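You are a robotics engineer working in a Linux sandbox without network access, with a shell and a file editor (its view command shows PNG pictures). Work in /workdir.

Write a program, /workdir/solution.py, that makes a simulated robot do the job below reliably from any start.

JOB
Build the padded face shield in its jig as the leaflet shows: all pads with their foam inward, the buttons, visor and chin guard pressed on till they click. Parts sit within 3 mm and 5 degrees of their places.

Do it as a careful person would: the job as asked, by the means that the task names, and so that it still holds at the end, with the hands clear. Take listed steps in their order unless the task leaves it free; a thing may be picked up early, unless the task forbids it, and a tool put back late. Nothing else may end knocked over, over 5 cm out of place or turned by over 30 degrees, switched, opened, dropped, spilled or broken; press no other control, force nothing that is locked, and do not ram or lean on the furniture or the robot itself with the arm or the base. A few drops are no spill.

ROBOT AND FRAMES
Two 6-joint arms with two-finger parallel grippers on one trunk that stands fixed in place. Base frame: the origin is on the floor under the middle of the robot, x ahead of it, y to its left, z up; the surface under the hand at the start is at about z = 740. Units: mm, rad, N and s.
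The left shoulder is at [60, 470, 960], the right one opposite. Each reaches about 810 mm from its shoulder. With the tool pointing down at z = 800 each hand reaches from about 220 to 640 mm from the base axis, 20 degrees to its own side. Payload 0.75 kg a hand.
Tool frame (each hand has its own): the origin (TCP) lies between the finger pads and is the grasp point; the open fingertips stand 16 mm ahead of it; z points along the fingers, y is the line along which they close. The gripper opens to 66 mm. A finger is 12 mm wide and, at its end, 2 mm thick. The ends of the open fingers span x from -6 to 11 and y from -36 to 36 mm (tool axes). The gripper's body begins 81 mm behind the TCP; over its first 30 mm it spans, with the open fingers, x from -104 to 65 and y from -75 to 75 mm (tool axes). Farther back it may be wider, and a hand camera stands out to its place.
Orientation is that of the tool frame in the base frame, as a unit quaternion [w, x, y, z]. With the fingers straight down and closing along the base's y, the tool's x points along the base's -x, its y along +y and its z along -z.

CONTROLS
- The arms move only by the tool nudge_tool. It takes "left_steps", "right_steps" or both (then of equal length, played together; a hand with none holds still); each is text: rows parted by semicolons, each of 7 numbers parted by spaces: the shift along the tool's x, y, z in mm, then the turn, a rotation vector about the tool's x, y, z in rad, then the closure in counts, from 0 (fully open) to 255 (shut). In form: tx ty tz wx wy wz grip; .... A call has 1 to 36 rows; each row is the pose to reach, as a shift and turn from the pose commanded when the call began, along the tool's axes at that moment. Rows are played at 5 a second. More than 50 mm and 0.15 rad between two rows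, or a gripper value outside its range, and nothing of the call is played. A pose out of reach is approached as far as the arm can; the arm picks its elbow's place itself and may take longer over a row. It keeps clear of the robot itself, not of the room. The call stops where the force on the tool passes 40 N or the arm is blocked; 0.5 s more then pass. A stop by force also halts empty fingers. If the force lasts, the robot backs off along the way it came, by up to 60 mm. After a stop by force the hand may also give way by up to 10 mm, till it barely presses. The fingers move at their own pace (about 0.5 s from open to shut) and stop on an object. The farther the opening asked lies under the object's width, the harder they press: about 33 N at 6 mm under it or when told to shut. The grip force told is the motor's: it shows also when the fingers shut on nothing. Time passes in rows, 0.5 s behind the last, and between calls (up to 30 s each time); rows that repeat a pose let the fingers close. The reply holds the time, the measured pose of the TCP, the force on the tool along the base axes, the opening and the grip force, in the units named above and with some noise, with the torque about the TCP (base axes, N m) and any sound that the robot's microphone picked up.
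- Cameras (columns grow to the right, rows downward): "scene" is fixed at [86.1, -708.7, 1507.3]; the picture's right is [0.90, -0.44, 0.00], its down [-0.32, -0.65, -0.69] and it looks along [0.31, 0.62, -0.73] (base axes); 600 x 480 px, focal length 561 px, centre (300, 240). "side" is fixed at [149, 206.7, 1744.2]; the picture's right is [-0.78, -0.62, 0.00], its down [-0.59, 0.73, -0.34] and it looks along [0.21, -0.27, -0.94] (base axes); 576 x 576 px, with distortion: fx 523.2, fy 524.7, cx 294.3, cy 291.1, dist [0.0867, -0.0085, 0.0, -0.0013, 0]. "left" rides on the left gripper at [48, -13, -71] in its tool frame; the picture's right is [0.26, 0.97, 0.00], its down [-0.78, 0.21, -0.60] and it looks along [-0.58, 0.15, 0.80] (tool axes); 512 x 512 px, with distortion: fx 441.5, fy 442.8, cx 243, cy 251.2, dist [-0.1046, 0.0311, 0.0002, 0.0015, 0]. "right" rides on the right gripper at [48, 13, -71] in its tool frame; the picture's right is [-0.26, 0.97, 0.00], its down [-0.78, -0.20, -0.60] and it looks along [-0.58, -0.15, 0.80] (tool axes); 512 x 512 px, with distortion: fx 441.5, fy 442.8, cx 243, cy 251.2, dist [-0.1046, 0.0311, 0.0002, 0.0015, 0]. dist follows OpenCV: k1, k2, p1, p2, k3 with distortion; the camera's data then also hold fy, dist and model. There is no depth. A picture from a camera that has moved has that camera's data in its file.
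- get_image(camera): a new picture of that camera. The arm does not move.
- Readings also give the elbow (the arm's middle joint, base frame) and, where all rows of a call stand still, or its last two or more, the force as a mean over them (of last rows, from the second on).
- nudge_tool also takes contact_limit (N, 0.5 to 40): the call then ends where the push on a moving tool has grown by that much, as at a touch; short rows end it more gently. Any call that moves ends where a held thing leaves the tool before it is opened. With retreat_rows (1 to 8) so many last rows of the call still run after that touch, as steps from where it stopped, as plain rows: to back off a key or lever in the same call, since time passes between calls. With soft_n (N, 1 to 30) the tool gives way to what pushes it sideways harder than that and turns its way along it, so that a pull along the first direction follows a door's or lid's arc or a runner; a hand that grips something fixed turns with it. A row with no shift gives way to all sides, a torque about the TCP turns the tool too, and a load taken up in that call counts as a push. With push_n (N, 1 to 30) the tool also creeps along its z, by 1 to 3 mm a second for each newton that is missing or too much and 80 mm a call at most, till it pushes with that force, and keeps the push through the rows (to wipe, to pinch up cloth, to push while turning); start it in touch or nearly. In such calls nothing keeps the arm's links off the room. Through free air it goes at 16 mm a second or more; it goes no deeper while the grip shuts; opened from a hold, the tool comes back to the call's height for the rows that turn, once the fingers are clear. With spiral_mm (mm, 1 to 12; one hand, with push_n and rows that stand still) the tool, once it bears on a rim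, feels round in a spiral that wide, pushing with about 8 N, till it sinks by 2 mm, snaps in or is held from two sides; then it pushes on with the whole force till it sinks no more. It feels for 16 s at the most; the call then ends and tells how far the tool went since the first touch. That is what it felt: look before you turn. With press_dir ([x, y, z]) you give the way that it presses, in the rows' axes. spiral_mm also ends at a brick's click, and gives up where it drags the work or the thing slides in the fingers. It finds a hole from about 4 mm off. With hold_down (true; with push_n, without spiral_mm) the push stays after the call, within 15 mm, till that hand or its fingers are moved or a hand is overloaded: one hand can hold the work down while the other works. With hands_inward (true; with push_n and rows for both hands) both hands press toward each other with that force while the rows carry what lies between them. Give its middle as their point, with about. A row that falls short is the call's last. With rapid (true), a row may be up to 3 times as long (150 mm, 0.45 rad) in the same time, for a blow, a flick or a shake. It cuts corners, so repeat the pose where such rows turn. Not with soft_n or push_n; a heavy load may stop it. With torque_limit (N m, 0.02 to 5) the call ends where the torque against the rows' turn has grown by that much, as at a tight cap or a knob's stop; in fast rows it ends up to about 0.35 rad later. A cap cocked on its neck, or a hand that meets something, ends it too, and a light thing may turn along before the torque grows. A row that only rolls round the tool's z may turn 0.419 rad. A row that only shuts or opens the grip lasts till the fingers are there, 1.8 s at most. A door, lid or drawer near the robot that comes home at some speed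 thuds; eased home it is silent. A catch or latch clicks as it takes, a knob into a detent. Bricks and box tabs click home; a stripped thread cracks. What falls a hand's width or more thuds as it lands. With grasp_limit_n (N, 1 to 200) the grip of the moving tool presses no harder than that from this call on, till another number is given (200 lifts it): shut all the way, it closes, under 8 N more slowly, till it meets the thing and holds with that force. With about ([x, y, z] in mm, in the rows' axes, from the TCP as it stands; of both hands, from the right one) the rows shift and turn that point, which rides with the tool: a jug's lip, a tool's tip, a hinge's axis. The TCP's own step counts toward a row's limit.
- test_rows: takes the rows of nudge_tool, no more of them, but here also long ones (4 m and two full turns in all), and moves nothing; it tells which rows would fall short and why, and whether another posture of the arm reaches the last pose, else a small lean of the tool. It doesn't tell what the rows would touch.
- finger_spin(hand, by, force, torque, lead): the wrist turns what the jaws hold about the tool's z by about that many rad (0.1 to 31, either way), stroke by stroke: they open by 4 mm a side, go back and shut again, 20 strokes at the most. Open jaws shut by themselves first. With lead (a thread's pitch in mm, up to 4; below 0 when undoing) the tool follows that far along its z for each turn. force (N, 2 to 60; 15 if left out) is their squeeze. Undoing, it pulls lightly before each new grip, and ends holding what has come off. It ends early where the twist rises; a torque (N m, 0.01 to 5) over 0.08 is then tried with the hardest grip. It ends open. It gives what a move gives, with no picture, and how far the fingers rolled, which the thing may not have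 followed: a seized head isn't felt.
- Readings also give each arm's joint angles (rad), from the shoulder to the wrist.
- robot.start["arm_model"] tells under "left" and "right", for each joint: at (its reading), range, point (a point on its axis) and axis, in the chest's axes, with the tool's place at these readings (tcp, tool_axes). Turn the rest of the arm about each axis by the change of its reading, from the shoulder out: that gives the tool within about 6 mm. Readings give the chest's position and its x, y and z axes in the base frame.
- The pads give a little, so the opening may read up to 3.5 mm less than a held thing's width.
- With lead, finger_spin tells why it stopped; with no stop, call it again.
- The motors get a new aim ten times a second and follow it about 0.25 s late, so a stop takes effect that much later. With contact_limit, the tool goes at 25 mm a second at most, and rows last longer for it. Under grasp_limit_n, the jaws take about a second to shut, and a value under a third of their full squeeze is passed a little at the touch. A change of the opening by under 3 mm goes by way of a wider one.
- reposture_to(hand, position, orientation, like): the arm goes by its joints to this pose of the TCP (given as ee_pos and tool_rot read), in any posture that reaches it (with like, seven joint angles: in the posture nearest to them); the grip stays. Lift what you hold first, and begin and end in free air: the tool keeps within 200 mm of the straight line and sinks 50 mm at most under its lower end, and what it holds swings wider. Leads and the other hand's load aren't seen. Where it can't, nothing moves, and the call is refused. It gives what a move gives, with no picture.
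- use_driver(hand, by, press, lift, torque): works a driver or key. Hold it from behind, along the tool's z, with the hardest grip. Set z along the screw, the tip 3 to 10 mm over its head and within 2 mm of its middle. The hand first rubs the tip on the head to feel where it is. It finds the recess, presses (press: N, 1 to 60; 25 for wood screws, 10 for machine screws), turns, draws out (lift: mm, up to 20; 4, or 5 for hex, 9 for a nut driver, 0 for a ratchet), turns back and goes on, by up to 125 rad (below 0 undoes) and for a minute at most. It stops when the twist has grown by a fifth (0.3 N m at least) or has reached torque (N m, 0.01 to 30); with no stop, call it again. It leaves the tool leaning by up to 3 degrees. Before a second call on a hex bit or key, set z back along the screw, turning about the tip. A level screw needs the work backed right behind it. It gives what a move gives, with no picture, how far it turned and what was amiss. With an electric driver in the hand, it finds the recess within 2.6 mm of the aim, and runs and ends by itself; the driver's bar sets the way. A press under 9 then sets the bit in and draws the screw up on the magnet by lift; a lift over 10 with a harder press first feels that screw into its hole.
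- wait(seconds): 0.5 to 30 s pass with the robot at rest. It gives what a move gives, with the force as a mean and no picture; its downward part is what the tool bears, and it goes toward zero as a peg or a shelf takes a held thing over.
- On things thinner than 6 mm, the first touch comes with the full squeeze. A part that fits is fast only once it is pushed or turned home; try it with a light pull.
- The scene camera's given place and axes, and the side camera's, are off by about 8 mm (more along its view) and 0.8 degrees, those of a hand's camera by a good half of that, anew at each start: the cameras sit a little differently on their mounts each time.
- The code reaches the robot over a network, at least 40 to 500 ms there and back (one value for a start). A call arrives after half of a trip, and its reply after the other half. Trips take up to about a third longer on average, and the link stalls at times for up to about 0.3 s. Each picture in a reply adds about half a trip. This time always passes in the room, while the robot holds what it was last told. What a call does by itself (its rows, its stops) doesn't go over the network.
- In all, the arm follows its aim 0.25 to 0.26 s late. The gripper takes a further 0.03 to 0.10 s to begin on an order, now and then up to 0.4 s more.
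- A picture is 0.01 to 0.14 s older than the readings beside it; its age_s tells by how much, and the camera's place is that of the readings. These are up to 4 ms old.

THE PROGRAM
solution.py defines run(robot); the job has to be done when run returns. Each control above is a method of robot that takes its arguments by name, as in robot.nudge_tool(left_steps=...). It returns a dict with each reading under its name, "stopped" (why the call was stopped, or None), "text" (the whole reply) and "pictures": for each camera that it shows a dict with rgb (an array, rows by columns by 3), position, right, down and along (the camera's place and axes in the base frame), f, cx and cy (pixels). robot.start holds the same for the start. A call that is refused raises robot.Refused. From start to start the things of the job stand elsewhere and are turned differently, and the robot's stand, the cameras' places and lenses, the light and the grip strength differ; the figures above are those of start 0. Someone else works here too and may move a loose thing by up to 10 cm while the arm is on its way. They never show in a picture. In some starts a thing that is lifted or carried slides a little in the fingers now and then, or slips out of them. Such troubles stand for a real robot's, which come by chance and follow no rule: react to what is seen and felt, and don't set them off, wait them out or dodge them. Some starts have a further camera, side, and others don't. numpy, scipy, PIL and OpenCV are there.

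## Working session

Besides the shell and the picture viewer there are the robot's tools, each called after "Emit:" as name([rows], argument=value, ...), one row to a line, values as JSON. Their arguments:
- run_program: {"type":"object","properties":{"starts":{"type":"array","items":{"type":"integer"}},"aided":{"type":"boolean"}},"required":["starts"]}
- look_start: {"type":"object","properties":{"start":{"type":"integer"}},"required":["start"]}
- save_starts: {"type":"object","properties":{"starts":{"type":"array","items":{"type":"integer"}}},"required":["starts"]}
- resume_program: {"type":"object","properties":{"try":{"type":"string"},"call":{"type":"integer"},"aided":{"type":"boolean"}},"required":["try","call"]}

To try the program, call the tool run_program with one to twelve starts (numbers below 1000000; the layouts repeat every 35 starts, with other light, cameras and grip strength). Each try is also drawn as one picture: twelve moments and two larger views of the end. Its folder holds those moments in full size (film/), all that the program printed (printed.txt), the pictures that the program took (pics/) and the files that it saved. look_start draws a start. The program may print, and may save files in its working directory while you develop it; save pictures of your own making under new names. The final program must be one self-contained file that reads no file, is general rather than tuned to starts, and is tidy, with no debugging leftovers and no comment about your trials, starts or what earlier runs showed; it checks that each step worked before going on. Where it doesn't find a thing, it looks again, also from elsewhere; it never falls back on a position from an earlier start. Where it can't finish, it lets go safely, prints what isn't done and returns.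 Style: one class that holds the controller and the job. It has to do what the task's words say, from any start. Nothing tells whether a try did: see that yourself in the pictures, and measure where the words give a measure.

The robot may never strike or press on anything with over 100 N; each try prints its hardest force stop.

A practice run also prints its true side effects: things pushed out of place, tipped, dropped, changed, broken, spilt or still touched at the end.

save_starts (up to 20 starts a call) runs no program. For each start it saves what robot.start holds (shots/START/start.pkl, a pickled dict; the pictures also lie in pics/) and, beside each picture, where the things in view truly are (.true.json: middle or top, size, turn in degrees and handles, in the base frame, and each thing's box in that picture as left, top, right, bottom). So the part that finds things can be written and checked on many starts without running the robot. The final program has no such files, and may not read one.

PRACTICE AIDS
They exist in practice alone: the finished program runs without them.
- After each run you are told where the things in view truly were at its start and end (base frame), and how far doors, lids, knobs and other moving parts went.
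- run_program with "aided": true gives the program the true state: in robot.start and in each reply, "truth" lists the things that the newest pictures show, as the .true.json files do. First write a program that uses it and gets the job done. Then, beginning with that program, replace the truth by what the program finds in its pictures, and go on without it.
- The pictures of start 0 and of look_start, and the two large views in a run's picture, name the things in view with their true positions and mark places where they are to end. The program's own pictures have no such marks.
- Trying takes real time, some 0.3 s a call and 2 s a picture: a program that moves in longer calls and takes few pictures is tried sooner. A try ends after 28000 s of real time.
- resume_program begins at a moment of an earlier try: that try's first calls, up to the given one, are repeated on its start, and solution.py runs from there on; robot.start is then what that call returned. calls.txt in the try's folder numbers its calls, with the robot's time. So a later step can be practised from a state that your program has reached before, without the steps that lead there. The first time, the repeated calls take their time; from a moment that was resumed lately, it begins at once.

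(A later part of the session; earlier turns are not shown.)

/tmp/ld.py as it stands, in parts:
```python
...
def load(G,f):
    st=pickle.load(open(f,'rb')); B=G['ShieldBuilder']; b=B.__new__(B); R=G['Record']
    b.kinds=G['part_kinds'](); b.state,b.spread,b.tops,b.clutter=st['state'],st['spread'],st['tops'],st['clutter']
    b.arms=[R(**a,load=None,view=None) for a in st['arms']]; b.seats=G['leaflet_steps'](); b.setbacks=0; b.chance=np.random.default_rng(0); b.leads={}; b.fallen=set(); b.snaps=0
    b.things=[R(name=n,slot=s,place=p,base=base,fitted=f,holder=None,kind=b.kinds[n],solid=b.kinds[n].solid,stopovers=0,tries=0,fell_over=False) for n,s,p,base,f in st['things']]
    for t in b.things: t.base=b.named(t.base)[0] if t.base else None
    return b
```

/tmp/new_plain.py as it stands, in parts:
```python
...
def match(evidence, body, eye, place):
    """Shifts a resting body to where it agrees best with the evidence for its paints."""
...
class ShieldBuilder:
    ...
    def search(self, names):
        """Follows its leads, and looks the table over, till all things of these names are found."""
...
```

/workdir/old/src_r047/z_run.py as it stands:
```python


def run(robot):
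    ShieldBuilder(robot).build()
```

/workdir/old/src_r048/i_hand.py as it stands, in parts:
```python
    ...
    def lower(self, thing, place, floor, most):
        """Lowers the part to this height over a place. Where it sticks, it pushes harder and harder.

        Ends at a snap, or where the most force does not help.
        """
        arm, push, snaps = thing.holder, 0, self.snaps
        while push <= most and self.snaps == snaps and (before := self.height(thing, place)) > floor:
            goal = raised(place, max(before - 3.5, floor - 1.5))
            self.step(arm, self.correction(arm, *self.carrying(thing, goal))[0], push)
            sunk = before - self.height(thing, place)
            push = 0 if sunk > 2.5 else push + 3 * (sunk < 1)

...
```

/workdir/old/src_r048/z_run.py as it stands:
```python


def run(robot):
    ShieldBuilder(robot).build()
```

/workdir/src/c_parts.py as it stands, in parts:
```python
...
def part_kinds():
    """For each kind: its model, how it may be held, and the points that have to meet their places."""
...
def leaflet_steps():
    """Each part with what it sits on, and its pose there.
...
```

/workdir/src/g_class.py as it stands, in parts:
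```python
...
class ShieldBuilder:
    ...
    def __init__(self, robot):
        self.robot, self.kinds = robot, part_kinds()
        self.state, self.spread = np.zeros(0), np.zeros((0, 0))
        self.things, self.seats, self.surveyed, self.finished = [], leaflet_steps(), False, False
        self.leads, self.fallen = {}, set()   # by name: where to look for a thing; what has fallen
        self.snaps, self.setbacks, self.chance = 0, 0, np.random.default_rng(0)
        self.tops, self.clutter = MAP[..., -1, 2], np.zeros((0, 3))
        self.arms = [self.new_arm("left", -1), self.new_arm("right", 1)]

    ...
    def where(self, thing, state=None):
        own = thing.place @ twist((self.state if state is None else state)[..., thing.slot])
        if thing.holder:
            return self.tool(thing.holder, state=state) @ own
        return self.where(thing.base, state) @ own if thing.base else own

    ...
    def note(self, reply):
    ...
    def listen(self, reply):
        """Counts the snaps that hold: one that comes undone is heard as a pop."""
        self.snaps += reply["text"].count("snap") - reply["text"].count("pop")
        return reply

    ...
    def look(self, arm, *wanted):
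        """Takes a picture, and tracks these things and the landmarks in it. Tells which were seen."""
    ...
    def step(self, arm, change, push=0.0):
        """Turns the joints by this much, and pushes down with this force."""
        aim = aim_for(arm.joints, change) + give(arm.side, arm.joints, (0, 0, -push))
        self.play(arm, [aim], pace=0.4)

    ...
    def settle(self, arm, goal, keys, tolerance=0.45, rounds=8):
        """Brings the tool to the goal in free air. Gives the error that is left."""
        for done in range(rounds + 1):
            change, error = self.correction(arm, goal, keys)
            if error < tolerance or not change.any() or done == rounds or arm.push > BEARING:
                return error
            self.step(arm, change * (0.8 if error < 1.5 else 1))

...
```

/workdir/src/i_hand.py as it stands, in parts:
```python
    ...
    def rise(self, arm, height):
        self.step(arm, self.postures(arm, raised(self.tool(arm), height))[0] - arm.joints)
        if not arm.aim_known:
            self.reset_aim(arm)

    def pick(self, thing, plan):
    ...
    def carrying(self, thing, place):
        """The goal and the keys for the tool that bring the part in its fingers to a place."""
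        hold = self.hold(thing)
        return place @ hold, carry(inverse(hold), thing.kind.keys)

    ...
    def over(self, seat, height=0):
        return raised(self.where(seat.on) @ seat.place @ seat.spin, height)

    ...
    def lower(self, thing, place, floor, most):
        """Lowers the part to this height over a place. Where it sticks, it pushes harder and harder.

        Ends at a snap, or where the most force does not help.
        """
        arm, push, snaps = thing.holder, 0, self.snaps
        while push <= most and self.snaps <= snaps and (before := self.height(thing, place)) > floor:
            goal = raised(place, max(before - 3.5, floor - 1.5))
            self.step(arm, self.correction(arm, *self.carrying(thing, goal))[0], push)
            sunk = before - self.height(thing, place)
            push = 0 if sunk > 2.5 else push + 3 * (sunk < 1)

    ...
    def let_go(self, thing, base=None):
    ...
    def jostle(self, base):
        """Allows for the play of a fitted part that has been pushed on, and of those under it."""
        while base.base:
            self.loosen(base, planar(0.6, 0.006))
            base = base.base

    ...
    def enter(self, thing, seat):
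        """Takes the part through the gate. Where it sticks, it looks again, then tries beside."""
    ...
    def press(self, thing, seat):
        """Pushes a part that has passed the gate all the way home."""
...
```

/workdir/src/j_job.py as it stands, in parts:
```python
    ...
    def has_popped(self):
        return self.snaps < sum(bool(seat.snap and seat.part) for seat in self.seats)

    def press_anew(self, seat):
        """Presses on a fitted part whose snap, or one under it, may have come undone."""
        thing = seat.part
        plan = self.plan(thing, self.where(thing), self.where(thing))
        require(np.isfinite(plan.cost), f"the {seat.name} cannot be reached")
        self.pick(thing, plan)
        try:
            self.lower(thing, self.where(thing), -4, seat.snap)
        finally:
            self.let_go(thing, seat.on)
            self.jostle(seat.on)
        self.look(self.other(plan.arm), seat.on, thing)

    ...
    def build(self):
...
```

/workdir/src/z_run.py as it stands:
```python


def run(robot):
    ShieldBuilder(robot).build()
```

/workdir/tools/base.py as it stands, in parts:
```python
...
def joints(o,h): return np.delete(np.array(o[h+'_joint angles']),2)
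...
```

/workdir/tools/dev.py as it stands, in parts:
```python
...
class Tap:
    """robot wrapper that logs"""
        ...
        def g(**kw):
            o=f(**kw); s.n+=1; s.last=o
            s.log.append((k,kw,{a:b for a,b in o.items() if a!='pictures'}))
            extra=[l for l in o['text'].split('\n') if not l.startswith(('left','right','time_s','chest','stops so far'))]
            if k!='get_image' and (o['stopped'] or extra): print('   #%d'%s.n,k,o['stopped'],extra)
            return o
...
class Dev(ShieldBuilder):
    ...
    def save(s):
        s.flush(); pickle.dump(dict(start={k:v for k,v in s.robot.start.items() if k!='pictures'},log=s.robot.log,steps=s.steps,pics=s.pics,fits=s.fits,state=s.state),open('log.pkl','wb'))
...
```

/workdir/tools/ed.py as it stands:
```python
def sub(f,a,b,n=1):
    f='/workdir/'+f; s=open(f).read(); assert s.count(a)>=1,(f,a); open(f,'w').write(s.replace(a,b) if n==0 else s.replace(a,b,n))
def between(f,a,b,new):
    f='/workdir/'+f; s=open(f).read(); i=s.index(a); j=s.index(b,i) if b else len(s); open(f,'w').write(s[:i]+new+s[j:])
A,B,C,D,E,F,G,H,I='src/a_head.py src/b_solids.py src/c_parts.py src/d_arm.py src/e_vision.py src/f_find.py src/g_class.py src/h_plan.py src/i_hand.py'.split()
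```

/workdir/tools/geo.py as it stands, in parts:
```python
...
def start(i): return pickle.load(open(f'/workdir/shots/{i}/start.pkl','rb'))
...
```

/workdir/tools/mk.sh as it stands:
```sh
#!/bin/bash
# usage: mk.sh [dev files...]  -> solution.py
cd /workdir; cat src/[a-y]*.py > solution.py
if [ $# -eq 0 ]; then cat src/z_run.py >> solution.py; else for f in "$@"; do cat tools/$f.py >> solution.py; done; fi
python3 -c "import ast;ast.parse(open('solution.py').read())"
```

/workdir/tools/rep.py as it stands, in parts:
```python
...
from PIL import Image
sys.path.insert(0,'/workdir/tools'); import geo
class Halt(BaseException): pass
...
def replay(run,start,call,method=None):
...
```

```bash
cd /workdir; sed -n '/#891/,$p' runs/050_start203/trace.txt | grep -v -E "^ pic|^     [a-z(].* (ok |BAD)|^   settle" | cut -c1-170 | head -75
```

```text
      push 0   #891 (0.1 -0.3 10.9 | -0.0 1.2 yaw -0.1) doubt 0.36 sdz 0.4 F [-0.4 -1.2  2.4] gap 6.7
      push 3   #892 (-0.8 -0.8 6.1 | -0.3 1.6 yaw -0.1) doubt 0.38 sdz 0.4 F [2.  0.8 4.9] gap 6.7
   #893 nudge_tool None ['heard: snap, pop']
      push 0   #893 (0.1 -0.9 2.5 | 0.3 0.6 yaw -0.2) doubt 0.52 sdz 0.5 F [20.3 11.4 -0.3] gap 6.7
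      gate     #893 (0.1 -0.9 2.5 | 0.3 0.6 yaw -0.2) doubt 0.52 sdz 0.5 F [20.3 11.4 -0.3] gap 6.7
      gate     #893 (0.1 -0.9 2.5 | 0.3 0.6 yaw -0.2) doubt 0.52 sdz 0.5 F [20.3 11.4 -0.3] gap 6.7
      push 0   #894 (2.7 -4.3 2.6 | 0.6 0.4 yaw -0.3) doubt 0.55 sdz 0.6 F [-13.4  -8.4   3.6] gap 6.7
      push 3   #895 (3.8 -6.1 0.4 | -0.6 -0.1 yaw -0.8) doubt 0.60 sdz 0.6 F [6.7 2.  3.1] gap 6.7
      push 3   #896 (3.4 -4.6 1.2 | 0.9 0.2 yaw -0.1) doubt 0.66 sdz 0.6 F [3.5 0.7 9.2] gap 6.7
      push 6   #897 (3.1 -5.0 0.7 | -0.5 -0.2 yaw -0.5) doubt 0.69 sdz 0.7 F [7.9 2.8 6.9] gap 6.7
      push 9   #898 (3.2 -5.0 0.7 | 0.2 0.2 yaw -0.2) doubt 0.71 sdz 0.7 F [-7.5 -3.9 10.5] gap 6.7
      push 12  #899 (3.3 -5.2 0.5 | -0.0 0.1 yaw -0.4) doubt 0.71 sdz 0.7 F [-1.5 -1.7 14.1] gap 6.7
      push 15  #900 (-0.8 0.4 -0.9 | -0.5 -0.0 yaw 0.2) doubt 0.73 sdz 0.7 F [ 3.2  3.1 16.8] gap 6.7
      push 15  #901 (-0.9 0.2 -1.4 | -1.1 -0.1 yaw 0.0) doubt 0.74 sdz 0.7 F [-9.1 -3.5 14.5] gap 6.7
      pressed  #901 (-0.9 0.2 -1.4 | -1.1 -0.1 yaw 0.0) doubt 0.74 sdz 0.7 F [-9.1 -3.5 14.5] gap 6.7
      push 1   #902 (-1.2 -0.7 -1.0 | -1.2 0.1 yaw -0.3) doubt 0.74 sdz 0.7 F [-9.7 -5.5 -3.2] gap 6.7
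      end2     #906 (-0.0 -0.8 -0.1 | -0.0 0.3 yaw -0.3) doubt 0.30 sdz 0.4
Setback: the chin guard is not home.
   #908 frame misfit 0.51 (-1.0 -0.6 -0.2 | 0.1 0.1 yaw -0.1) 
   #914 ===== chin guard right cost 3.1 w 7.7 lean 28 cant 0 skew 0 [551. -72.]
   #923 refind chin guard right False 
   #924 picked [-1.7 -0.  -1.2] gap 6.7
      gate     #924 (-0.8 -0.9 -0.6 | 0.2 0.9 yaw -0.1) doubt 2.19 sdz 1.7 F [14.5  7.6  0.7] gap 6.7
      push 0   #925 (1.7 -0.5 -0.8 | 0.4 0.2 yaw -0.2) doubt 2.19 sdz 1.7 F [3.2 1.2 5.9] gap 6.7
      push 3   #926 (0.9 -0.2 -0.9 | 0.5 0.3 yaw 0.3) doubt 2.20 sdz 1.7 F [-11.2  -5.8   4. ] gap 6.7
      push 6   #927 (0.9 -0.1 -1.0 | 0.5 0.3 yaw 0.3) doubt 2.20 sdz 1.7 F [ 7.5  4.3 11.4] gap 6.7
      push 9   #928 (0.5 -0.1 -0.9 | 0.5 0.5 yaw 0.2) doubt 2.20 sdz 1.7 F [ 2.4  2.1 12.6] gap 6.7
      push 12  #929 (0.4 -0.1 -1.1 | 0.3 0.5 yaw 0.3) doubt 2.20 sdz 1.7 F [ 3.7  3.2 15.3] gap 6.7
      push 15  #930 (0.1 -0.8 -1.4 | -0.0 0.6 yaw 0.3) doubt 2.21 sdz 1.7 F [ 1.5  1.2 15.4] gap 6.7
      pressed  #930 (0.1 -0.8 -1.4 | -0.0 0.6 yaw 0.3) doubt 2.21 sdz 1.7 F [ 1.5  1.2 15.4] gap 6.7
      push 1   #931 (-0.2 -1.1 -1.4 | -0.1 0.8 yaw 0.2) doubt 2.21 sdz 1.7 F [-10.   -5.5   1.1] gap 6.7
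   #934 refind chin guard right False 
   #935 refind chin guard left None 
      end4     #940 (0.2 0.3 0.5 | -0.5 -0.0 yaw -0.3) doubt 0.25 sdz 0.3
Setback: the chin guard is not home.
   #942 frame misfit 0.63 (-1.2 -0.5 -0.1 | 0.1 -0.0 yaw -0.1) 
   #945 ===== chin guard right cost 3.0 w 7.7 lean 28 cant 0 skew 0 [551. -72.]
   #954 refind chin guard right False 
   #955 picked [-0.8 -0.   0.2] gap 6.7
      push 0   #956 (-1.9 -1.5 28.7 | -0.6 0.4 yaw 0.1) doubt 2.23 sdz 1.7 F [ 1.3  1.  -7. ] gap 6.7
      lineup   #957 (-2.2 -0.3 29.2 | -0.5 0.4 yaw 0.1) doubt 2.23 sdz 1.7 F [ 1.3  1.  -7. ] gap 6.7
   #959 refind chin guard right False 
      hover    #963 (0.1 0.2 24.1 | 0.3 -0.3 yaw 0.3) doubt 0.39 sdz 0.4 F [-2.9 -1.6 -2.5] gap 6.7
      push 0   #964 (0.2 -1.0 15.0 | -0.2 0.6 yaw -0.2) doubt 0.43 sdz 0.5 F [-9.6 -6.2 -2. ] gap 6.7
      push 0   #965 (-0.1 -1.0 14.9 | -0.2 0.6 yaw -0.2) doubt 0.43 sdz 0.5 F [ 1.7  1.5 -0.2] gap 6.7
      push 0   #966 (-0.1 -0.9 15.0 | -0.2 0.6 yaw -0.2) doubt 0.44 sdz 0.5 F [-5.7 -4.2 -3.2] gap 6.7
      push 0   #967 (0.4 0.0 14.3 | 0.1 0.5 yaw -0.2) doubt 0.46 sdz 0.5 F [-2.3 -1.4  3. ] gap 6.7
      push 0   #968 (0.3 0.1 14.2 | 0.1 0.5 yaw -0.2) doubt 0.46 sdz 0.5 F [-4.  -2.5  3.7] gap 6.7
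      push 0   #969 (0.4 0.1 14.2 | 0.1 0.5 yaw -0.2) doubt 0.46 sdz 0.5 F [-3.8 -2.7  2.7] gap 6.7
      push 0   #972 (1.2 -0.5 14.5 | 0.1 0.2 yaw -0.3) doubt 0.37 sdz 0.4 F [-6.6 -5.4  4.6] gap 6.7
      push 0   #973 (1.3 -0.4 14.3 | 0.0 0.2 yaw -0.1) doubt 0.39 sdz 0.5 F [-5.3 -2.9  4.7] gap 6.7
      push 0   #974 (1.5 -0.8 14.8 | 0.5 0.4 yaw 0.0) doubt 0.43 sdz 0.5 F [-15.2  -8.5   2.1] gap 6.7
      push 0   #975 (2.1 0.0 14.3 | -0.0 0.2 yaw -0.1) doubt 0.47 sdz 0.5 F [2.3 0.4 5.2] gap 6.7
      push 0   #976 (1.3 0.0 14.3 | 0.2 0.7 yaw 0.2) doubt 0.50 sdz 0.5 F [-14.7  -8.    0.7] gap 6.7
      gate     #976 (1.3 0.0 14.3 | 0.2 0.7 yaw 0.2) doubt 0.50 sdz 0.5 F [-14.7  -8.    0.7] gap 6.7
      push 0   #977 (1.3 -0.4 14.6 | 0.2 0.8 yaw 0.2) doubt 0.51 sdz 0.6 F [-7.8 -4.4  0.7] gap 6.7
      push 3   #978 (0.2 0.2 13.8 | -0.7 0.3 yaw 0.1) doubt 0.55 sdz 0.6 F [8.  4.6 4.4] gap 6.7
      stuck    #978 (0.2 0.2 13.8 | -0.7 0.3 yaw 0.1) doubt 0.55 sdz 0.6 F [8.  4.6 4.4] gap 6.7
      push 0   #979 (-1.3 -0.7 15.0 | -1.1 0.6 yaw 0.3) doubt 1.28 sdz 0.7 F [-2.2 -1.1 -7.7] gap 6.7
      lineup   #979 (-1.3 -0.7 15.0 | -1.1 0.6 yaw 0.3) doubt 1.28 sdz 0.7 F [-2.2 -1.1 -7.7] gap 6.7
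   #981 refind chin guard right False 
      hover    #989 (0.4 -0.6 32.0 | 1.1 -0.4 yaw -0.2) doubt 0.71 sdz 0.4 F [ 5.8  3.8 -1. ] gap 6.7
      push 0   #990 (0.1 -0.1 16.7 | 0.6 0.7 yaw -0.2) doubt 0.72 sdz 0.5 F [-0.2 -0.5  2.8] gap 6.7
      push 0   #991 (0.9 0.5 14.8 | 0.7 0.6 yaw -0.2) doubt 0.73 sdz 0.5 F [2.3 1.7 4.5] gap 6.7
      push 0   #992 (0.2 0.4 14.7 | 0.9 0.7 yaw 0.1) doubt 0.74 sdz 0.5 F [-12.   -6.9   0.3] gap 6.7
      push 0   #993 (0.4 0.8 14.7 | 0.9 0.7 yaw 0.1) doubt 0.74 sdz 0.5 F [5.7 2.2 6.9] gap 6.7
      push 0   #996 (0.5 0.3 14.9 | 1.0 0.4 yaw 0.1) doubt 0.65 sdz 0.5 F [-12.4  -7.3   1.3] gap 6.7
      push 0   #997 (0.4 0.5 14.9 | 1.0 0.5 yaw 0.2) doubt 0.66 sdz 0.5 F [2.  1.  5.6] gap 6.7
      push 0   #998 (0.7 0.3 14.7 | 0.9 0.5 yaw 0.0) doubt 0.66 sdz 0.5 F [-9.  -6.7  2.7] gap 6.7
      push 0   #999 (0.8 0.4 14.7 | 0.9 0.5 yaw 0.0) doubt 0.67 sdz 0.5 F [4.4 3.  7.9] gap 6.7
      push 0   #1000 (2.1 -0.1 14.4 | 1.2 0.4 yaw -0.2) doubt 0.68 sdz 0.5 F [11.3  6.1  9.7] gap 6.7
      gate     #1000 (2.1 -0.1 14.4 | 1.2 0.4 yaw -0.2) doubt 0.68 sdz 0.5 F [11.3  6.1  9.7] gap 6.7
      push 0   #1001 (0.2 0.8 14.2 | 0.4 0.1 yaw 0.1) doubt 0.71 sdz 0.5 F [8.9 4.5 2.3] gap 6.7
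      push 3   #1002 (-0.5 0.6 14.0 | 0.0 0.1 yaw 0.0) doubt 0.71 sdz 0.5 F [-14.2  -8.3   3.6] gap 6.7
      stuck    #1002 (-0.5 0.6 14.0 | 0.0 0.1 yaw 0.0) doubt 0.71 sdz 0.5 F [-14.2  -8.3   3.6] gap 6.7
```

```bash
cd /workdir; grep -n "heard\|Setback\|stopped" runs/050_start203/trace.txt | tail -14 | cut -c1-150; python3 - <<'E'
import pickle, numpy as np
np.set_printoptions(precision=3, suppress=True, linewidth=200)
d=pickle.load(open('runs/050_start203/log.pkl','rb'))
for s in d['steps']:
    if 890<=s[-1]<=902: print(s[-1],'q',s[1],'ch',s[2],'aim-q',s[3]-s[1],'went',s[4]-s[1],s[5])
E
head -3 runs/050_start203/calls.txt; cat > /tmp/t203.py <<'E'
import sys; sys.path.insert(0,'/workdir/tools')
from rep import *
b,G=replay(48,203,893,'let_go')
def dump(b,f):
    T=b.things; idx=lambda t:None if t is None else next(i for i,u in enumerate(T) if u is t)
    st=dict(state=b.state,spread=b.spread,tops=b.tops,clutter=b.clutter,snaps=b.snaps,
      things=[dict(name=t.name,slot=t.slot,place=t.place,base=idx(t.base),holder=t.holder and t.holder.name,fitted=t.fitted,tries=t.tries) for t in T],
      seats=[dict(part=idx(s.part),on=idx(s.on),spin=s.spin) for s in b.seats],
      arms=[{k:v for k,v in a.__dict__.items() if k not in('load',)} for a in b.arms])
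    pickle.dump(st,open(f,'wb'))
dump(b,'/workdir/old/s203.pkl'); print('ok',b.robot.n)
E
(time python3 /tmp/t203.py) > /tmp/o203 2>&1 &
```

```text
436:   #294 nudge_tool None ['heard: snap']
519:   #334 nudge_tool None ['heard: snap']
1175:Setback: the temple pad is not home.
1338:   #821 nudge_tool None ['heard: snap']
1437:   #893 nudge_tool None ['heard: snap, pop']
1464:Setback: the chin guard is not home.
1518:Setback: the chin guard is not home.
1794:Setback: the chin guard does not go in.
1796:   #1093 nudge_tool stopped in row 12 (right hand): the force on the tool passed its limit at 40 N (the readings are from after the stop); the co
1797:Setback: the right arm was stopped: stopped in row 12 (right hand): the force on the tool passed its limit at 40 N (the readings are from after t
1922:Setback: no chin guard is found.
2024:Setback: no chin guard is found.
2129:Setback: no chin guard is found.
2234:Setback: no chin guard is found.
890 q [0.523 0.685 1.026 0.372 1.076 2.338] ch [-0.    -0.     0.    -0.002 -0.003  0.004] aim-q [ 0.    -0.024 -0.008 -0.001 -0.006  0.005] went [ 0.     0.001 -0.003 -0.002 -0.001  0.001] 0.0
891 q [0.523 0.686 1.024 0.37  1.076 2.34 ] ch [-0.     0.005  0.    -0.002 -0.     0.007] aim-q [ 0.    -0.004 -0.008 -0.001  0.     0.009] went [ 0.    -0.001  0.002 -0.003 -0.003  0.008] 0
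892 q [0.524 0.685 1.026 0.367 1.073 2.348] ch [-0.     0.005  0.     0.001 -0.    -0.002] aim-q [ 0.     0.002 -0.004 -0.001  0.005 -0.004] went [ 0.     0.005  0.004 -0.001 -0.001 -0.   ] 3
893 q [0.524 0.69  1.03  0.366 1.072 2.347] ch [-0.    -0.012  0.041  0.012 -0.05  -0.024] aim-q [ 0.    -0.053  0.04   0.017 -0.053 -0.026] went [-0.001 -0.011  0.039  0.01  -0.046 -0.018] 0
894 q [0.523 0.679 1.069 0.376 1.025 2.329] ch [-0.     0.007  0.     0.005 -0.004 -0.007] aim-q [ 0.    -0.001 -0.008  0.01  -0.007 -0.009] went [-0.008 -0.002  0.006  0.007 -0.006 -0.01 ] 0
895 q [0.515 0.677 1.075 0.383 1.019 2.319] ch [ 0.018 -0.    -0.    -0.032 -0.007  0.018] aim-q [ 0.021 -0.018 -0.004 -0.038 -0.006  0.02 ] went [ 0.006 -0.001  0.001 -0.031 -0.004  0.021] 3
896 q [0.521 0.676 1.076 0.352 1.015 2.34 ] ch [-0.     0.011 -0.     0.039 -0.002 -0.026] aim-q [ 0.     0.01  -0.004  0.038  0.    -0.028] went [-0.009  0.002  0.004  0.038 -0.004 -0.033] 3
897 q [0.512 0.678 1.08  0.39  1.012 2.307] ch [ 0.019  0.     0.    -0.034 -0.005  0.026] aim-q [ 0.022 -0.013 -0.    -0.047  0.001  0.028] went [ 0.01  -0.002 -0.003 -0.034  0.002  0.027] 6
898 q [0.522 0.676 1.077 0.355 1.014 2.334] ch [-0.     0.01   0.     0.032 -0.    -0.016] aim-q [ 0.     0.019  0.003  0.018  0.015 -0.018] went [-0.006  0.004 -0.002  0.019  0.004 -0.014] 9
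899 q [0.516 0.679 1.075 0.374 1.018 2.32 ] ch [ 0.012  0.005 -0.    -0.007 -0.005  0.008] aim-q [ 0.015  0.019  0.007 -0.033  0.011  0.01 ] went [ 0.001 -0.001  0.001 -0.006 -0.001  0.005] 12
900 q [0.517 0.678 1.076 0.369 1.016 2.325] ch [ 0.01   0.006 -0.    -0.    -0.005  0.002] aim-q [ 0.013  0.026  0.011 -0.03   0.016  0.004] went [ 0.014  0.003 -0.003 -0.012  0.     0.008] 15
901 q [0.532 0.681 1.073 0.357 1.017 2.333] ch [-0.     0.006  0.    -0.003 -0.004  0.003] aim-q [ 0.     0.025  0.011 -0.034  0.017  0.005] went [ 0.004  0.001 -0.004 -0.015  0.003  0.012] 15
902 q [0.536 0.681 1.069 0.342 1.02  2.345] ch [0. 0. 0. 0. 0. 0.] aim-q [ 0.    -0.021 -0.006 -0.     0.002 -0.   ] went [-0.    -0.001 -0.    -0.002  0.005  0.007] 1.5
1 2.4 s reposture_to
2 4.7 s reposture_to
3 7.5 s nudge_tool
```

```bash
cd /workdir; python3 - <<'E'
import pickle,glob,re,collections,numpy as np
# how hard was the push, and how high the part, at each snap
for name in ('visor','chin guard','button'):
    R=[]
    for f in sorted(glob.glob('runs/04[78]_*/trace.txt')+glob.glob('runs/039_*/trace.txt')):
        L=open(f).read().split('\n'); cur=None
        for i,l in enumerate(L):
            m=re.search(r'===== (.*?) (left|right) cost',l)
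            if m: cur=m[1]
            if 'heard: snap' in l and cur==name:
                k=re.match(r'\s+push (\d+)\s+#\d+ \((\S+) (\S+) (\S+) .*F \[(.*)\]',L[i+1])
                if k: R.append((int(k[1]),float(k[4]),float(k[5].split()[2])))
    R=np.array(R); print(name,len(R),collections.Counter(R[:,0].astype(int).tolist()),'height',np.percentile(R[:,1],[5,50,95]),'Fz',np.percentile(R[:,2],[5,50,95]))
E
```

```text
visor 35 Counter({0: 17, 3: 15, 6: 2, 12: 1}) height [-1.18  0.4   1.63] Fz [-0.45  3.7   8.25]
chin guard 35 Counter({0: 22, 3: 12, 1: 1}) height [-0.5   0.4   1.23] Fz [-0.71  2.3   6.66]
button 70 Counter({0: 48, 3: 22}) height [-0.055  0.6    1.355] Fz [3.445 6.55  9.63 ]
```

```bash
cd /workdir; sleep 100; cat /tmp/o203; cat > tools/thaw.py <<'E'
import sys,traceback
def thawed(robot,f):
    st=pickle.load(open(f,'rb')); b=Dev.__new__(Dev)
    b.steps=[]; b.np=0; b.marks=[]; b.pics=[]; b.fits=[]; b.robot=Tap(robot); b.kinds=part_kinds(); b.verbose=1
    b.state,b.spread,b.tops,b.clutter=st['state'],st['spread'],st['tops'],st['clutter']
    b.arms=[Record(**a,load=None) for a in st['arms']]; b.seats=leaflet_steps(); b.setbacks=0; b.chance=np.random.default_rng(0)
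    b.leads={}; b.fallen=set(); b.snaps=3; b.surveyed=True; b.finished=False
    b.things=[Record(**t,kind=b.kinds[t['name']],solid=b.kinds[t['name']].solid,stopovers=0,fell_over=False) for t in st['things']]
    at=lambda i:None if i is None else b.things[i]
    for t in b.things:
        t.base=at(t.base); t.holder=next((a for a in b.arms if a.name==t.holder),None)
        if t.holder: t.holder.load=t
    for s,d in zip(b.seats,st['seats']): s.part,s.on,s.spin=at(d['part']),at(d['on']),d['spin']
    b.seat=b.seats[-1]
    return b
def truth(b,tag=''):
    T=b.robot.r.get_image(camera='scene').get('truth',[])
    print('TRUTH',tag,[(t['name'][-5:],t['centre'],t['yaw'],t['tilt'],t.get('foot_top_z')) for t in T if t['name'] in('shield visor','chin guard','shield frame')])
def run(robot):
    out=sys.stdout; sys.stdout=open('trace.txt','w',buffering=1); b=None
    try:
        b=thawed(robot,'/workdir/old/s203.pkl'); experiment(b,robot)
    except Exception: traceback.print_exc(file=sys.stdout)
    finally:
        sys.stdout.close(); sys.stdout=out
        if b: b.save()
    import re
    print('\n'.join(l[:230] for l in open('trace.txt').read().split('\n') if not re.search(r'^ pic|^     [a-z(].* (ok |BAD)|^   settle',l))[-6000:])
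E
cat > tools/e1.py <<'E'
def experiment(b,robot):
    arm=b.arms[1]; g=arm.load; seat=b.seats[-1]
    print(robot.start['text'].split('\n')[-1], robot.start['right_joint angles'], robot.start['right_ee_pos'], robot.start['right_contact_force'],'logged',arm.joints.round(3).tolist())
    b.note(robot.start); truth(b,'start')
    b.step(arm,np.zeros(6),1.5); truth(b,'eased')
    b.settle(arm,*b.carrying(g,b.over(seat,1.5)),rounds=3); truth(b,'centred')
    b.lower(g,b.over(seat),-6,28); truth(b,'pressed 28')
    if b.snaps<4:
        b.step(arm,np.zeros(6),0)
        b.rise(arm,8); truth(b,'risen')
        b.lower(g,b.over(seat),-4,16); truth(b,'pressed again')
E
tools/mk.sh dev thaw e1
```

```text
(no output)
```

Emit:
resume_program(try="048_start203", call=893, aided=true)

```text
start 203: the program ran to its end; ended at 1257 s after 0 calls; force stops 0; side effects: fs chin is still touched; picture: runs/051_start203/film.png
truly, at the start (base frame, mm): shield frame middle [430.0, 192.0, 753.0], turned -174.0 degrees; back strap middle [580.0, 134.0, 747.0], turned 85.0 degrees; wide pad middle [439.0, -566.0, 749.0], turned 17.0 degrees; wide pad middle [294.0, -308.0, 749.0], turned -165.0 degrees; wide pad middle [410.0, -314.0, 749.0], turned 25.0 degrees; wide pad middle [469.0, -367.0, 749.0], turned -151.0 degrees; temple pad middle [657.0, -100.0, 749.0], turned -28.0 degrees; temple pad middle [270.0, -227.0, 749.0], turned 78.0 degrees; strap button middle [360.0, -280.0, 746.0], turned -57.0 degrees; strap button middle [256.0, -56.0, 746.0], turned 162.0 degrees; shield visor middle [590.0, -251.0, 820.0], turned -110.0 degrees; chin guard middle [721.0, -443.0, 747.0], turned -32.0 degrees
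truly, at the end (base frame, mm): shield frame middle [475.0, -71.0, 761.0], turned -90.0 degrees; back strap middle [376.0, -70.0, 763.0], turned -90.0 degrees; wide pad middle [511.0, -119.0, 759.0], turned -135.0 degrees; wide pad middle [511.0, -23.0, 759.0], turned -45.0 degrees; wide pad middle [531.0, -71.0, 759.0], turned -90.0 degrees; wide pad middle [359.0, -71.0, 763.0], turned 90.0 degrees; temple pad middle [463.0, -138.0, 759.0], turned -180.0 degrees; temple pad middle [464.0, -4.0, 759.0], turned 0.0 degrees; strap button middle [392.0, -143.0, 775.0], turned -40.0 degrees; strap button middle [392.0, 1.0, 775.0], turned -138.0 degrees; shield visor middle [529.0, -71.0, 834.0], turned -89.0 degrees; chin guard middle [549.0, -71.0, 913.0], turned -90.0 degrees; leaflet middle [806.0, -89.0, 873.0], turned -88.0 degrees
Traceback (most recent call last):
  File "solution.py", line 2170, in run
    b=thawed(robot,'/workdir/old/s203.pkl'); experiment(b,robot)
  File "solution.py", line 2151, in thawed
    st=pickle.load(open(f,'rb')); b=Dev.__new__(Dev)
                   ~~~~^^^^^^^^
FileNotFoundError: [Errno 2] No such file or directory: '/workdir/old/s203.pkl'
```

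```bash
cd /workdir; for i in $(seq 100); do [ -s old/s203.pkl ] && break; grep -q real /tmp/o203 && break; sleep 5; done; sleep 2; cat /tmp/o203; ls -la old/s203.pkl
```

```text
ok 893

real	4m27.476s
user	7m44.439s
sys	0m5.402s
-rw-r--r-- 1 agent agent 12844533 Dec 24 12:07 old/s203.pkl
```

Emit:
resume_program(try="048_start203", call=893, aided=true)

```text
start 203: the program ran to its end; ended at 1279 s after 31 calls; force stops 0; side effects: fs chin is still touched; picture: runs/052_start203/film.png
truly, at the start (base frame, mm): shield frame middle [430.0, 192.0, 753.0], turned -174.0 degrees; back strap middle [580.0, 134.0, 747.0], turned 85.0 degrees; wide pad middle [439.0, -566.0, 749.0], turned 17.0 degrees; wide pad middle [294.0, -308.0, 749.0], turned -165.0 degrees; wide pad middle [410.0, -314.0, 749.0], turned 25.0 degrees; wide pad middle [469.0, -367.0, 749.0], turned -151.0 degrees; temple pad middle [657.0, -100.0, 749.0], turned -28.0 degrees; temple pad middle [270.0, -227.0, 749.0], turned 78.0 degrees; strap button middle [360.0, -280.0, 746.0], turned -57.0 degrees; strap button middle [256.0, -56.0, 746.0], turned 162.0 degrees; shield visor middle [590.0, -251.0, 820.0], turned -110.0 degrees; chin guard middle [721.0, -443.0, 747.0], turned -32.0 degrees
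truly, at the end (base frame, mm): shield frame middle [475.0, -70.0, 762.0], turned -90.0 degrees; back strap middle [376.0, -70.0, 764.0], turned -90.0 degrees; wide pad middle [511.0, -118.0, 759.0], turned -135.0 degrees; wide pad middle [511.0, -22.0, 759.0], turned -45.0 degrees; wide pad middle [531.0, -71.0, 759.0], turned -90.0 degrees; wide pad middle [359.0, -71.0, 763.0], turned 90.0 degrees; temple pad middle [464.0, -137.0, 759.0], turned -180.0 degrees; temple pad middle [464.0, -3.0, 759.0], turned 0.0 degrees; strap button middle [392.0, -143.0, 775.0], turned -40.0 degrees; strap button middle [392.0, 1.0, 775.0], turned -138.0 degrees; shield visor middle [529.0, -70.0, 831.0], turned -89.0 degrees; chin guard middle [549.0, -70.0, 911.0], turned -90.0 degrees; leaflet middle [806.0, -89.0, 873.0], turned -88.0 degrees
h 6   #8 (0.5 -0.3 -0.2 | -0.1 0.0 yaw -0.2) doubt 0.60 sdz 0.6 F [ 3.5  1.7 10.1] gap 6.7
      push 9   #9 (0.5 -0.3 -0.2 | -0.1 0.0 yaw -0.2) doubt 0.60 sdz 0.6 F [ 9.4  6.2 14.7] gap 6.7
      push 12  #10 (0.4 -0.3 -0.3 | -0.1 0.0 yaw -0.2) doubt 0.60 sdz 0.6 F [-3.7 -2.9 12.5] gap 6.7
      push 15  #11 (0.3 -0.4 -0.4 | -0.2 0.1 yaw -0.1) doubt 0.61 sdz 0.6 F [12.1  7.  20.3] gap 6.7
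      push 18  #12 (0.3 -0.5 -0.6 | -0.4 -0.1 yaw -0.1) doubt 0.62 sdz 0.6 F [ 6.5  4.8 19.6] gap 6.7
      push 21  #13 (-0.1 -0.7 -0.9 | -0.6 -0.0 yaw -0.1) doubt 0.62 sdz 0.6 F [ 1.4  1.8 21. ] gap 6.7
      push 24  #14 (-0.4 -0.9 -1.0 | -0.8 -0.1 yaw -0.0) doubt 0.63 sdz 0.6 F [ 4.7  4.4 23.9] gap 6.7
      push 27  #15 (-1.1 -1.6 -1.5 | -1.4 -0.2 yaw 0.1) doubt 0.64 sdz 0.6 F [-1.1  1.5 25.6] gap 6.7
TRUTH pressed 28 [('frame', [476.0, -71.0, 762.0], -90.0, 0, [748.0, 775.0]), ('visor', [529.0, -71.0, 831.0], -90.0, 0, [751.0, 911.0]), ('guard', [548.0, -71.0, 911.0], -90.0, 0, [903.0, 919.0])]
      push 0   #16 (-1.3 -1.6 -1.0 | -1.4 -0.0 yaw -0.2) doubt 0.65 sdz 0.6 F [12.   6.5  1.1] gap 6.7
      push 0   #17 (-2.5 -2.0 5.0 | -1.4 0.2 yaw -0.3) doubt 0.67 sdz 0.7 F [ 1.5  0.7 -8.3] gap 6.7
TRUTH risen [('frame', [475.0, -71.0, 761.0], -90.0, 0, [748.0, 775.0]), ('visor', [528.0, -71.0, 837.0], -90.0, 1, [757.0, 918.0]), ('guard', [547.0, -72.0, 917.0], -90.0, 1, [909.0, 925.0])]
      gate     #17 (-2.5 -2.0 5.0 | -1.4 0.2 yaw -0.3) doubt 0.67 sdz 0.7 F [ 1.5  0.7 -8.3] gap 6.7
      push 0   #18 (0.3 -1.2 1.1 | -0.5 0.3 yaw -0.0) doubt 0.70 sdz 0.7 F [-3.7 -2.5  3.5] gap 6.7
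      push 0   #19 (0.8 -0.8 0.0 | -0.2 0.3 yaw 0.1) doubt 0.71 sdz 0.7 F [-12.9  -7.7   2.2] gap 6.7
      push 0   #20 (1.3 -0.8 0.3 | 0.2 0.5 yaw -0.1) doubt 0.71 sdz 0.7 F [-9.7 -6.3  2.5] gap 6.7
      push 3   #21 (1.0 -0.5 0.2 | 0.3 0.5 yaw 0.3) doubt 0.72 sdz 0.7 F [-2.6 -1.6  6.2] gap 6.7
      push 6   #22 (0.6 -0.6 -0.1 | 0.2 0.6 yaw 0.2) doubt 0.72 sdz 0.7 F [-2.4 -0.7  7.4] gap 6.7
      push 9   #23 (-0.1 -0.5 -0.7 | 0.2 1.0 yaw 0.0) doubt 0.73 sdz 0.7 F [-3.4 -1.8 11.3] gap 6.7
      push 12  #24 (-0.1 -0.4 -0.9 | 0.1 1.1 yaw 0.1) doubt 0.73 sdz 0.7 F [-8.6 -3.4 12. ] gap 6.7
      push 15  #25 (-0.2 -0.5 -1.2 | -0.3 0.9 yaw 0.2) doubt 0.74 sdz 0.7 F [ 1.5  1.3 18.1] gap 6.7
TRUTH pressed again [('frame', [475.0, -70.0, 762.0], -90.0, 0, [748.0, 775.0]), ('visor', [529.0, -70.0, 831.0], -89.0, 0, [751.0, 911.0]), ('guard', [549.0, -70.0, 911.0], -90.0, 0, [903.0, 918.0])]
```

```bash
cd /workdir; head -12 runs/052_start203/trace.txt | cut -c1-260; cat > tools/e1.py <<'E'
def experiment(b,robot):
    arm=b.arms[1]; g=arm.load; seat=b.seats[-1]; b.note(robot.start); b.snaps=3
    b.let_go(g,seat.on); seat.part=g; g.fitted=True; b.look(b.arms[0],seat.on,g); truth(b,'let go')
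    seat=b.seat=b.seats[-2]; v=seat.part
    plan=b.plan(v,b.where(v),b.over(seat)); print('plan',plan.cost,plan.arm.name); arm=plan.arm
    b.pick(v,plan); truth(b,'picked')
    b.verbose=0
    for h in (0,5,9,30):
        if b.snaps>3: break
        if h: b.step(arm,np.zeros(6),0); b.rise(arm,h); truth(b,'risen %d'%h)
        if h>20: b.look(arm,v); b.enter(v,seat)
        if b.snaps==3: b.press(v,seat)
        truth(b,'pressed')
E
tools/mk.sh dev thaw e1
```

```text
heard: snap, pop [0.524, 0.681, 0.0, 1.068, 0.375, 1.025, 2.328] [552.1, -113.5, 928.3] [21.7, 11.3, 0.0] logged [0.523, 0.679, 1.069, 0.376, 1.025, 2.329]
TRUTH start [('frame', [475.0, -71.0, 761.0], -90.0, 0, [748.0, 775.0]), ('visor', [529.0, -71.0, 834.0], -89.0, 0, [753.0, 914.0]), ('guard', [549.0, -71.0, 913.0], -90.0, 0, [905.0, 921.0])]
      push 1   #1 (-0.6 -1.0 2.4 | 0.3 0.6 yaw -0.1) doubt 0.53 sdz 0.6 F [-1.9  0.  -2.6] gap 6.7
TRUTH eased [('frame', [475.0, -71.0, 761.0], -90.0, 0, [748.0, 775.0]), ('visor', [529.0, -71.0, 833.0], -90.0, 0, [753.0, 914.0]), ('guard', [549.0, -71.0, 913.0], -90.0, 0, [905.0, 921.0])]
      push 0   #2 (-0.5 0.4 1.9 | -0.1 0.1 yaw -0.1) doubt 0.56 sdz 0.6 F [9.4 4.5 0.7] gap 6.7
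      push 0   #3 (-0.4 0.4 2.0 | -0.1 -0.0 yaw -0.2) doubt 0.57 sdz 0.6 F [ 2.5  1.2 -0.6] gap 6.7
      push 0   #4 (-0.4 0.4 2.0 | -0.1 -0.0 yaw -0.2) doubt 0.57 sdz 0.6 F [11.9  7.6  0.9] gap 6.7
   settle 3 calls, left 0.62 [-0.4   0.43  0.53]
TRUTH centred [('frame', [475.0, -70.0, 761.0], -90.0, 0, [748.0, 775.0]), ('visor', [530.0, -70.0, 833.0], -90.0, 0, [752.0, 913.0]), ('guard', [549.0, -70.0, 913.0], -90.0, 0, [905.0, 920.0])]
      gate     #4 (-0.4 0.4 2.0 | -0.1 -0.0 yaw -0.2) doubt 0.57 sdz 0.6 F [11.9  7.6  0.9] gap 6.7
      push 0   #5 (-0.0 0.3 1.7 | -0.2 -0.0 yaw 0.0) doubt 0.57 sdz 0.6 F [0.3 0.3 3.6] gap 6.7
      push 3   #6 (0.0 -0.3 -0.1 | -0.2 -0.1 yaw -0.2) doubt 0.59 sdz 0.6 F [-3.4 -1.3  4.4] gap 6.7
```

Emit:
resume_program(try="048_start203", call=893, aided=true)

```text
start 203: the program ran to its end; ended at 1285 s after 25 calls; force stops 0; side effects: fs visor is still touched; picture: runs/053_start203/film.png
truly, at the start (base frame, mm): shield frame middle [430.0, 192.0, 753.0], turned -174.0 degrees; back strap middle [580.0, 134.0, 747.0], turned 85.0 degrees; wide pad middle [439.0, -566.0, 749.0], turned 17.0 degrees; wide pad middle [294.0, -308.0, 749.0], turned -165.0 degrees; wide pad middle [410.0, -314.0, 749.0], turned 25.0 degrees; wide pad middle [469.0, -367.0, 749.0], turned -151.0 degrees; temple pad middle [657.0, -100.0, 749.0], turned -28.0 degrees; temple pad middle [270.0, -227.0, 749.0], turned 78.0 degrees; strap button middle [360.0, -280.0, 746.0], turned -57.0 degrees; strap button middle [256.0, -56.0, 746.0], turned 162.0 degrees; shield visor middle [590.0, -251.0, 820.0], turned -110.0 degrees; chin guard middle [721.0, -443.0, 747.0], turned -32.0 degrees
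truly, at the end (base frame, mm): shield frame middle [476.0, -70.0, 761.0], turned -91.0 degrees; back strap middle [377.0, -69.0, 763.0], turned -91.0 degrees; wide pad middle [512.0, -119.0, 758.0], turned -136.0 degrees; wide pad middle [513.0, -23.0, 758.0], turned -46.0 degrees; wide pad middle [533.0, -72.0, 758.0], turned -91.0 degrees; wide pad middle [360.0, -69.0, 763.0], turned 89.0 degrees; temple pad middle [464.0, -137.0, 758.0], turned 179.0 degrees; temple pad middle [466.0, -3.0, 758.0], turned -1.0 degrees; strap button middle [393.0, -141.0, 775.0], turned -41.0 degrees; strap button middle [395.0, 3.0, 775.0], turned -138.0 degrees; shield visor middle [531.0, -71.0, 831.0], turned -91.0 degrees; chin guard middle [550.0, -71.0, 911.0], turned -92.0 degrees; leaflet middle [806.0, -89.0, 873.0], turned -88.0 degrees
      pressed  #0 (-0.0 -0.7 2.7 | 0.3 0.6 yaw -0.2) doubt 0.52 sdz 0.5
      push 1   #1 (-0.8 -1.6 1.5 | 0.4 0.8 yaw -0.3) doubt 0.54 sdz 0.6 F [-0.1  0.1 -2.6] gap 6.7
TRUTH let go [('frame', [475.0, -71.0, 761.0], -90.0, 0, [748.0, 775.0]), ('visor', [529.0, -71.0, 832.0], -90.0, 0, [752.0, 912.0]), ('guard', [548.0, -71.0, 912.0], -90.0, 0, [905.0, 920.0])]
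plan 4.101252081567073 right
   #4 ===== visor right cost 4.1 w 1.5 lean 14 cant 0 skew -0 [538. -72.]
   #20 picked [ 0.7 -0.   0.4] gap 0.0
TRUTH picked [('frame', [476.0, -70.0, 761.0], -91.0, 0, [748.0, 775.0]), ('visor', [530.0, -71.0, 832.0], -92.0, 0, [752.0, 912.0]), ('guard', [550.0, -72.0, 912.0], -92.0, 0, [904.0, 920.0])]
      gate     #20 (-1.4 -1.3 0.3 | -0.5 -0.2 yaw 0.2) doubt 6.63 sdz 3.2 F [-1.7 -2.3  0.1] gap 0.0
   #22 nudge_tool None ['heard: snap']
TRUTH pressed [('frame', [476.0, -70.0, 761.0], -91.0, 0, [748.0, 775.0]), ('visor', [531.0, -71.0, 831.0], -91.0, 0, [751.0, 911.0]), ('guard', [550.0, -71.0, 911.0], -92.0, 0, [903.0, 919.0])]
```

```bash
cd /workdir; python3 - <<'E'
exec(open('/workdir/tools/ed.py').read())
J='src/j_job.py'
sub(G,'''        """Counts the snaps that hold: one that comes undone is heard as a pop."""
        self.snaps += reply["text"].count("snap") - reply["text"].count("pop")
''','''        """Counts the snaps, and the pops with which they come undone."""
        self.snaps += reply["text"].count("snap")
        self.pops += reply["text"].count("pop")
''')
sub(G,'self.snaps, self.setbacks, self.chance = 0, 0, np.random.default_rng(0)','self.snaps, self.pops, self.setbacks, self.chance = 0, 0, 0, np.random.default_rng(0)')
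sub(I,'self.snaps <= snaps','self.snaps == snaps',0)
sub(J,'''        return self.snaps < sum(bool(seat.snap and seat.part) for seat in self.seats)''','''        """Whether fewer snaps hold than parts have been snapped on."""
        return self.snaps - self.pops < sum(bool(seat.snap and seat.part) for seat in self.seats)''')
sub(J,'whose snap, or one under it, may have come undone','whose snap may have come undone')
E
cat > tools/e1.py <<'E'
def experiment(b,robot):
    arm=b.arms[1]; g=arm.load; seat=b.seats[-1]; b.snaps=3; b.pops=0; b.note(robot.start); print(b.snaps,b.pops)
    b.let_go(g,seat.on); b.jostle(seat.on); seat.part=g; g.fitted=True; b.look(b.arms[0],seat.on,g)
    b.verbose=0; b.build(); print(b.snaps,b.pops)
E
tools/mk.sh dev thaw e1
```

```text
(no output)
```

Emit:
resume_program(try="048_start203", call=893, aided=false)

```text
start 203: the program ran to its end; ended at 1421 s after 120 calls; force stops 0; side effects: none; picture: runs/054_start203/film.png
truly, at the start (base frame, mm): shield frame middle [430.0, 192.0, 753.0], turned -174.0 degrees; back strap middle [580.0, 134.0, 747.0], turned 85.0 degrees; wide pad middle [439.0, -566.0, 749.0], turned 17.0 degrees; wide pad middle [294.0, -308.0, 749.0], turned -165.0 degrees; wide pad middle [410.0, -314.0, 749.0], turned 25.0 degrees; wide pad middle [469.0, -367.0, 749.0], turned -151.0 degrees; temple pad middle [657.0, -100.0, 749.0], turned -28.0 degrees; temple pad middle [270.0, -227.0, 749.0], turned 78.0 degrees; strap button middle [360.0, -280.0, 746.0], turned -57.0 degrees; strap button middle [256.0, -56.0, 746.0], turned 162.0 degrees; shield visor middle [590.0, -251.0, 820.0], turned -110.0 degrees; chin guard middle [721.0, -443.0, 747.0], turned -32.0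 degrees
truly, at the end (base frame, mm): shield frame middle [476.0, -70.0, 761.0], turned -90.0 degrees; back strap middle [377.0, -69.0, 763.0], turned -90.0 degrees; wide pad middle [512.0, -118.0, 759.0], turned -135.0 degrees; wide pad middle [512.0, -22.0, 759.0], turned -45.0 degrees; wide pad middle [532.0, -71.0, 759.0], turned -90.0 degrees; wide pad middle [360.0, -69.0, 763.0], turned 90.0 degrees; temple pad middle [465.0, -137.0, 759.0], turned 180.0 degrees; temple pad middle [465.0, -3.0, 759.0], turned 0.0 degrees; strap button middle [393.0, -142.0, 775.0], turned -40.0 degrees; strap button middle [394.0, 2.0, 775.0], turned -138.0 degrees; shield visor middle [530.0, -70.0, 831.0], turned -90.0 degrees; chin guard middle [550.0, -70.0, 911.0], turned -91.0 degrees; clip packet middle [410.0, -630.0, 751.0], turned -95.0 degrees; ear saver bundle middle [320.0, -680.0, 750.0], turned -86.0 degrees; elastic roll middle [410.0, -730.0, 750.0], turned -90.0 degrees; pad packet middle [510.0, -690.0, 751.0], turned -95.0 degrees
4 1
      pressed  #0 (-0.0 -0.7 2.7 | 0.3 0.6 yaw -0.2) doubt 0.52 sdz 0.5
      push 1   #1 (-1.0 -1.6 1.9 | 0.3 0.9 yaw -0.2) doubt 0.53 sdz 0.6 F [-2.6 -1.3 -2.9] gap 6.7
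   #4 ===== chin guard right cost 2.9 w 7.7 lean 28 cant 0 skew -0 [551. -72.]
   #19 picked [ 0.4  0.  -1.4] gap 6.7
      gate     #19 (-0.5 -0.5 1.8 | 1.1 1.8 yaw 0.1) doubt 2.16 sdz 1.6 F [2.  1.8 0.2] gap 6.7
      pressed  #25 (-0.4 -1.1 -0.1 | 1.0 1.7 yaw 0.3) doubt 2.17 sdz 1.6 F [-7.5 -2.6 13.4] gap 6.7
   #29 ===== visor right cost 4.0 w 1.5 lean 14 cant 0 skew -0 [537. -72.]
   #39 nudge_tool None ['heard: snap']
   #39 picked [-1.5 -0.  -1.7] gap 0.0
      gate     #39 (0.0 0.0 -152.0 | -0.0 0.0 yaw 0.0) doubt 0.00 sdz 0.0 F [-10.5  -7.7  -0.4] gap 0.0
      pressed  #46 (0.0 0.0 -152.0 | 0.0 0.0 yaw 0.0) doubt 0.00 sdz 0.0 F [-5.5 -3.4 16.8] gap 0.0
   #50 INSPECT
   #64 inspected, pics 4 open None
   #65 refind frame left None 
      end5     #72 (0.5 -0.3 -0.1 | -0.2 0.3 yaw -1.2) doubt 0.09 sdz 0.1
   #72 is_centred False misfit 0.91 (0.5 -0.3 -0.1 | -0.2 0.3 yaw -1.2)
   #72 ===== button right cost 1.5 w 17.0 lean 0 cant 0 skew 90 [ 392. -143.]
   #86 picked [-0.9  0.  -0.5] gap 15.9
   #89   centring 1.00 (0.5 -0.4 0.2 | 0.1 0.5 yaw -1.2)
   #93   centring 0.51 (0.5 -0.3 0.3 | 0.1 0.6 yaw -0.4)
   #97   centring 0.65 (0.4 -0.2 0.0 | -0.1 0.8 yaw -0.3)
   #101   centring 0.66 (0.4 -0.2 0.3 | -0.1 0.9 yaw -0.2)
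      pressed  #104 (-66.7 -71.9 22.0 | 0.9 -0.0 yaw 149.5) doubt 0.79 sdz 0.8 F [-2.8 -2.4 -0.6] gap 15.9
      end3     #113 (0.5 0.1 -0.2 | 0.2 0.3 yaw -0.2) doubt 0.17 sdz 0.2
   #113 is_centred True misfit 0.36 (0.5 0.1 -0.2 | 0.2 0.3 yaw -0.2)
The face shield is built.
5 1
```

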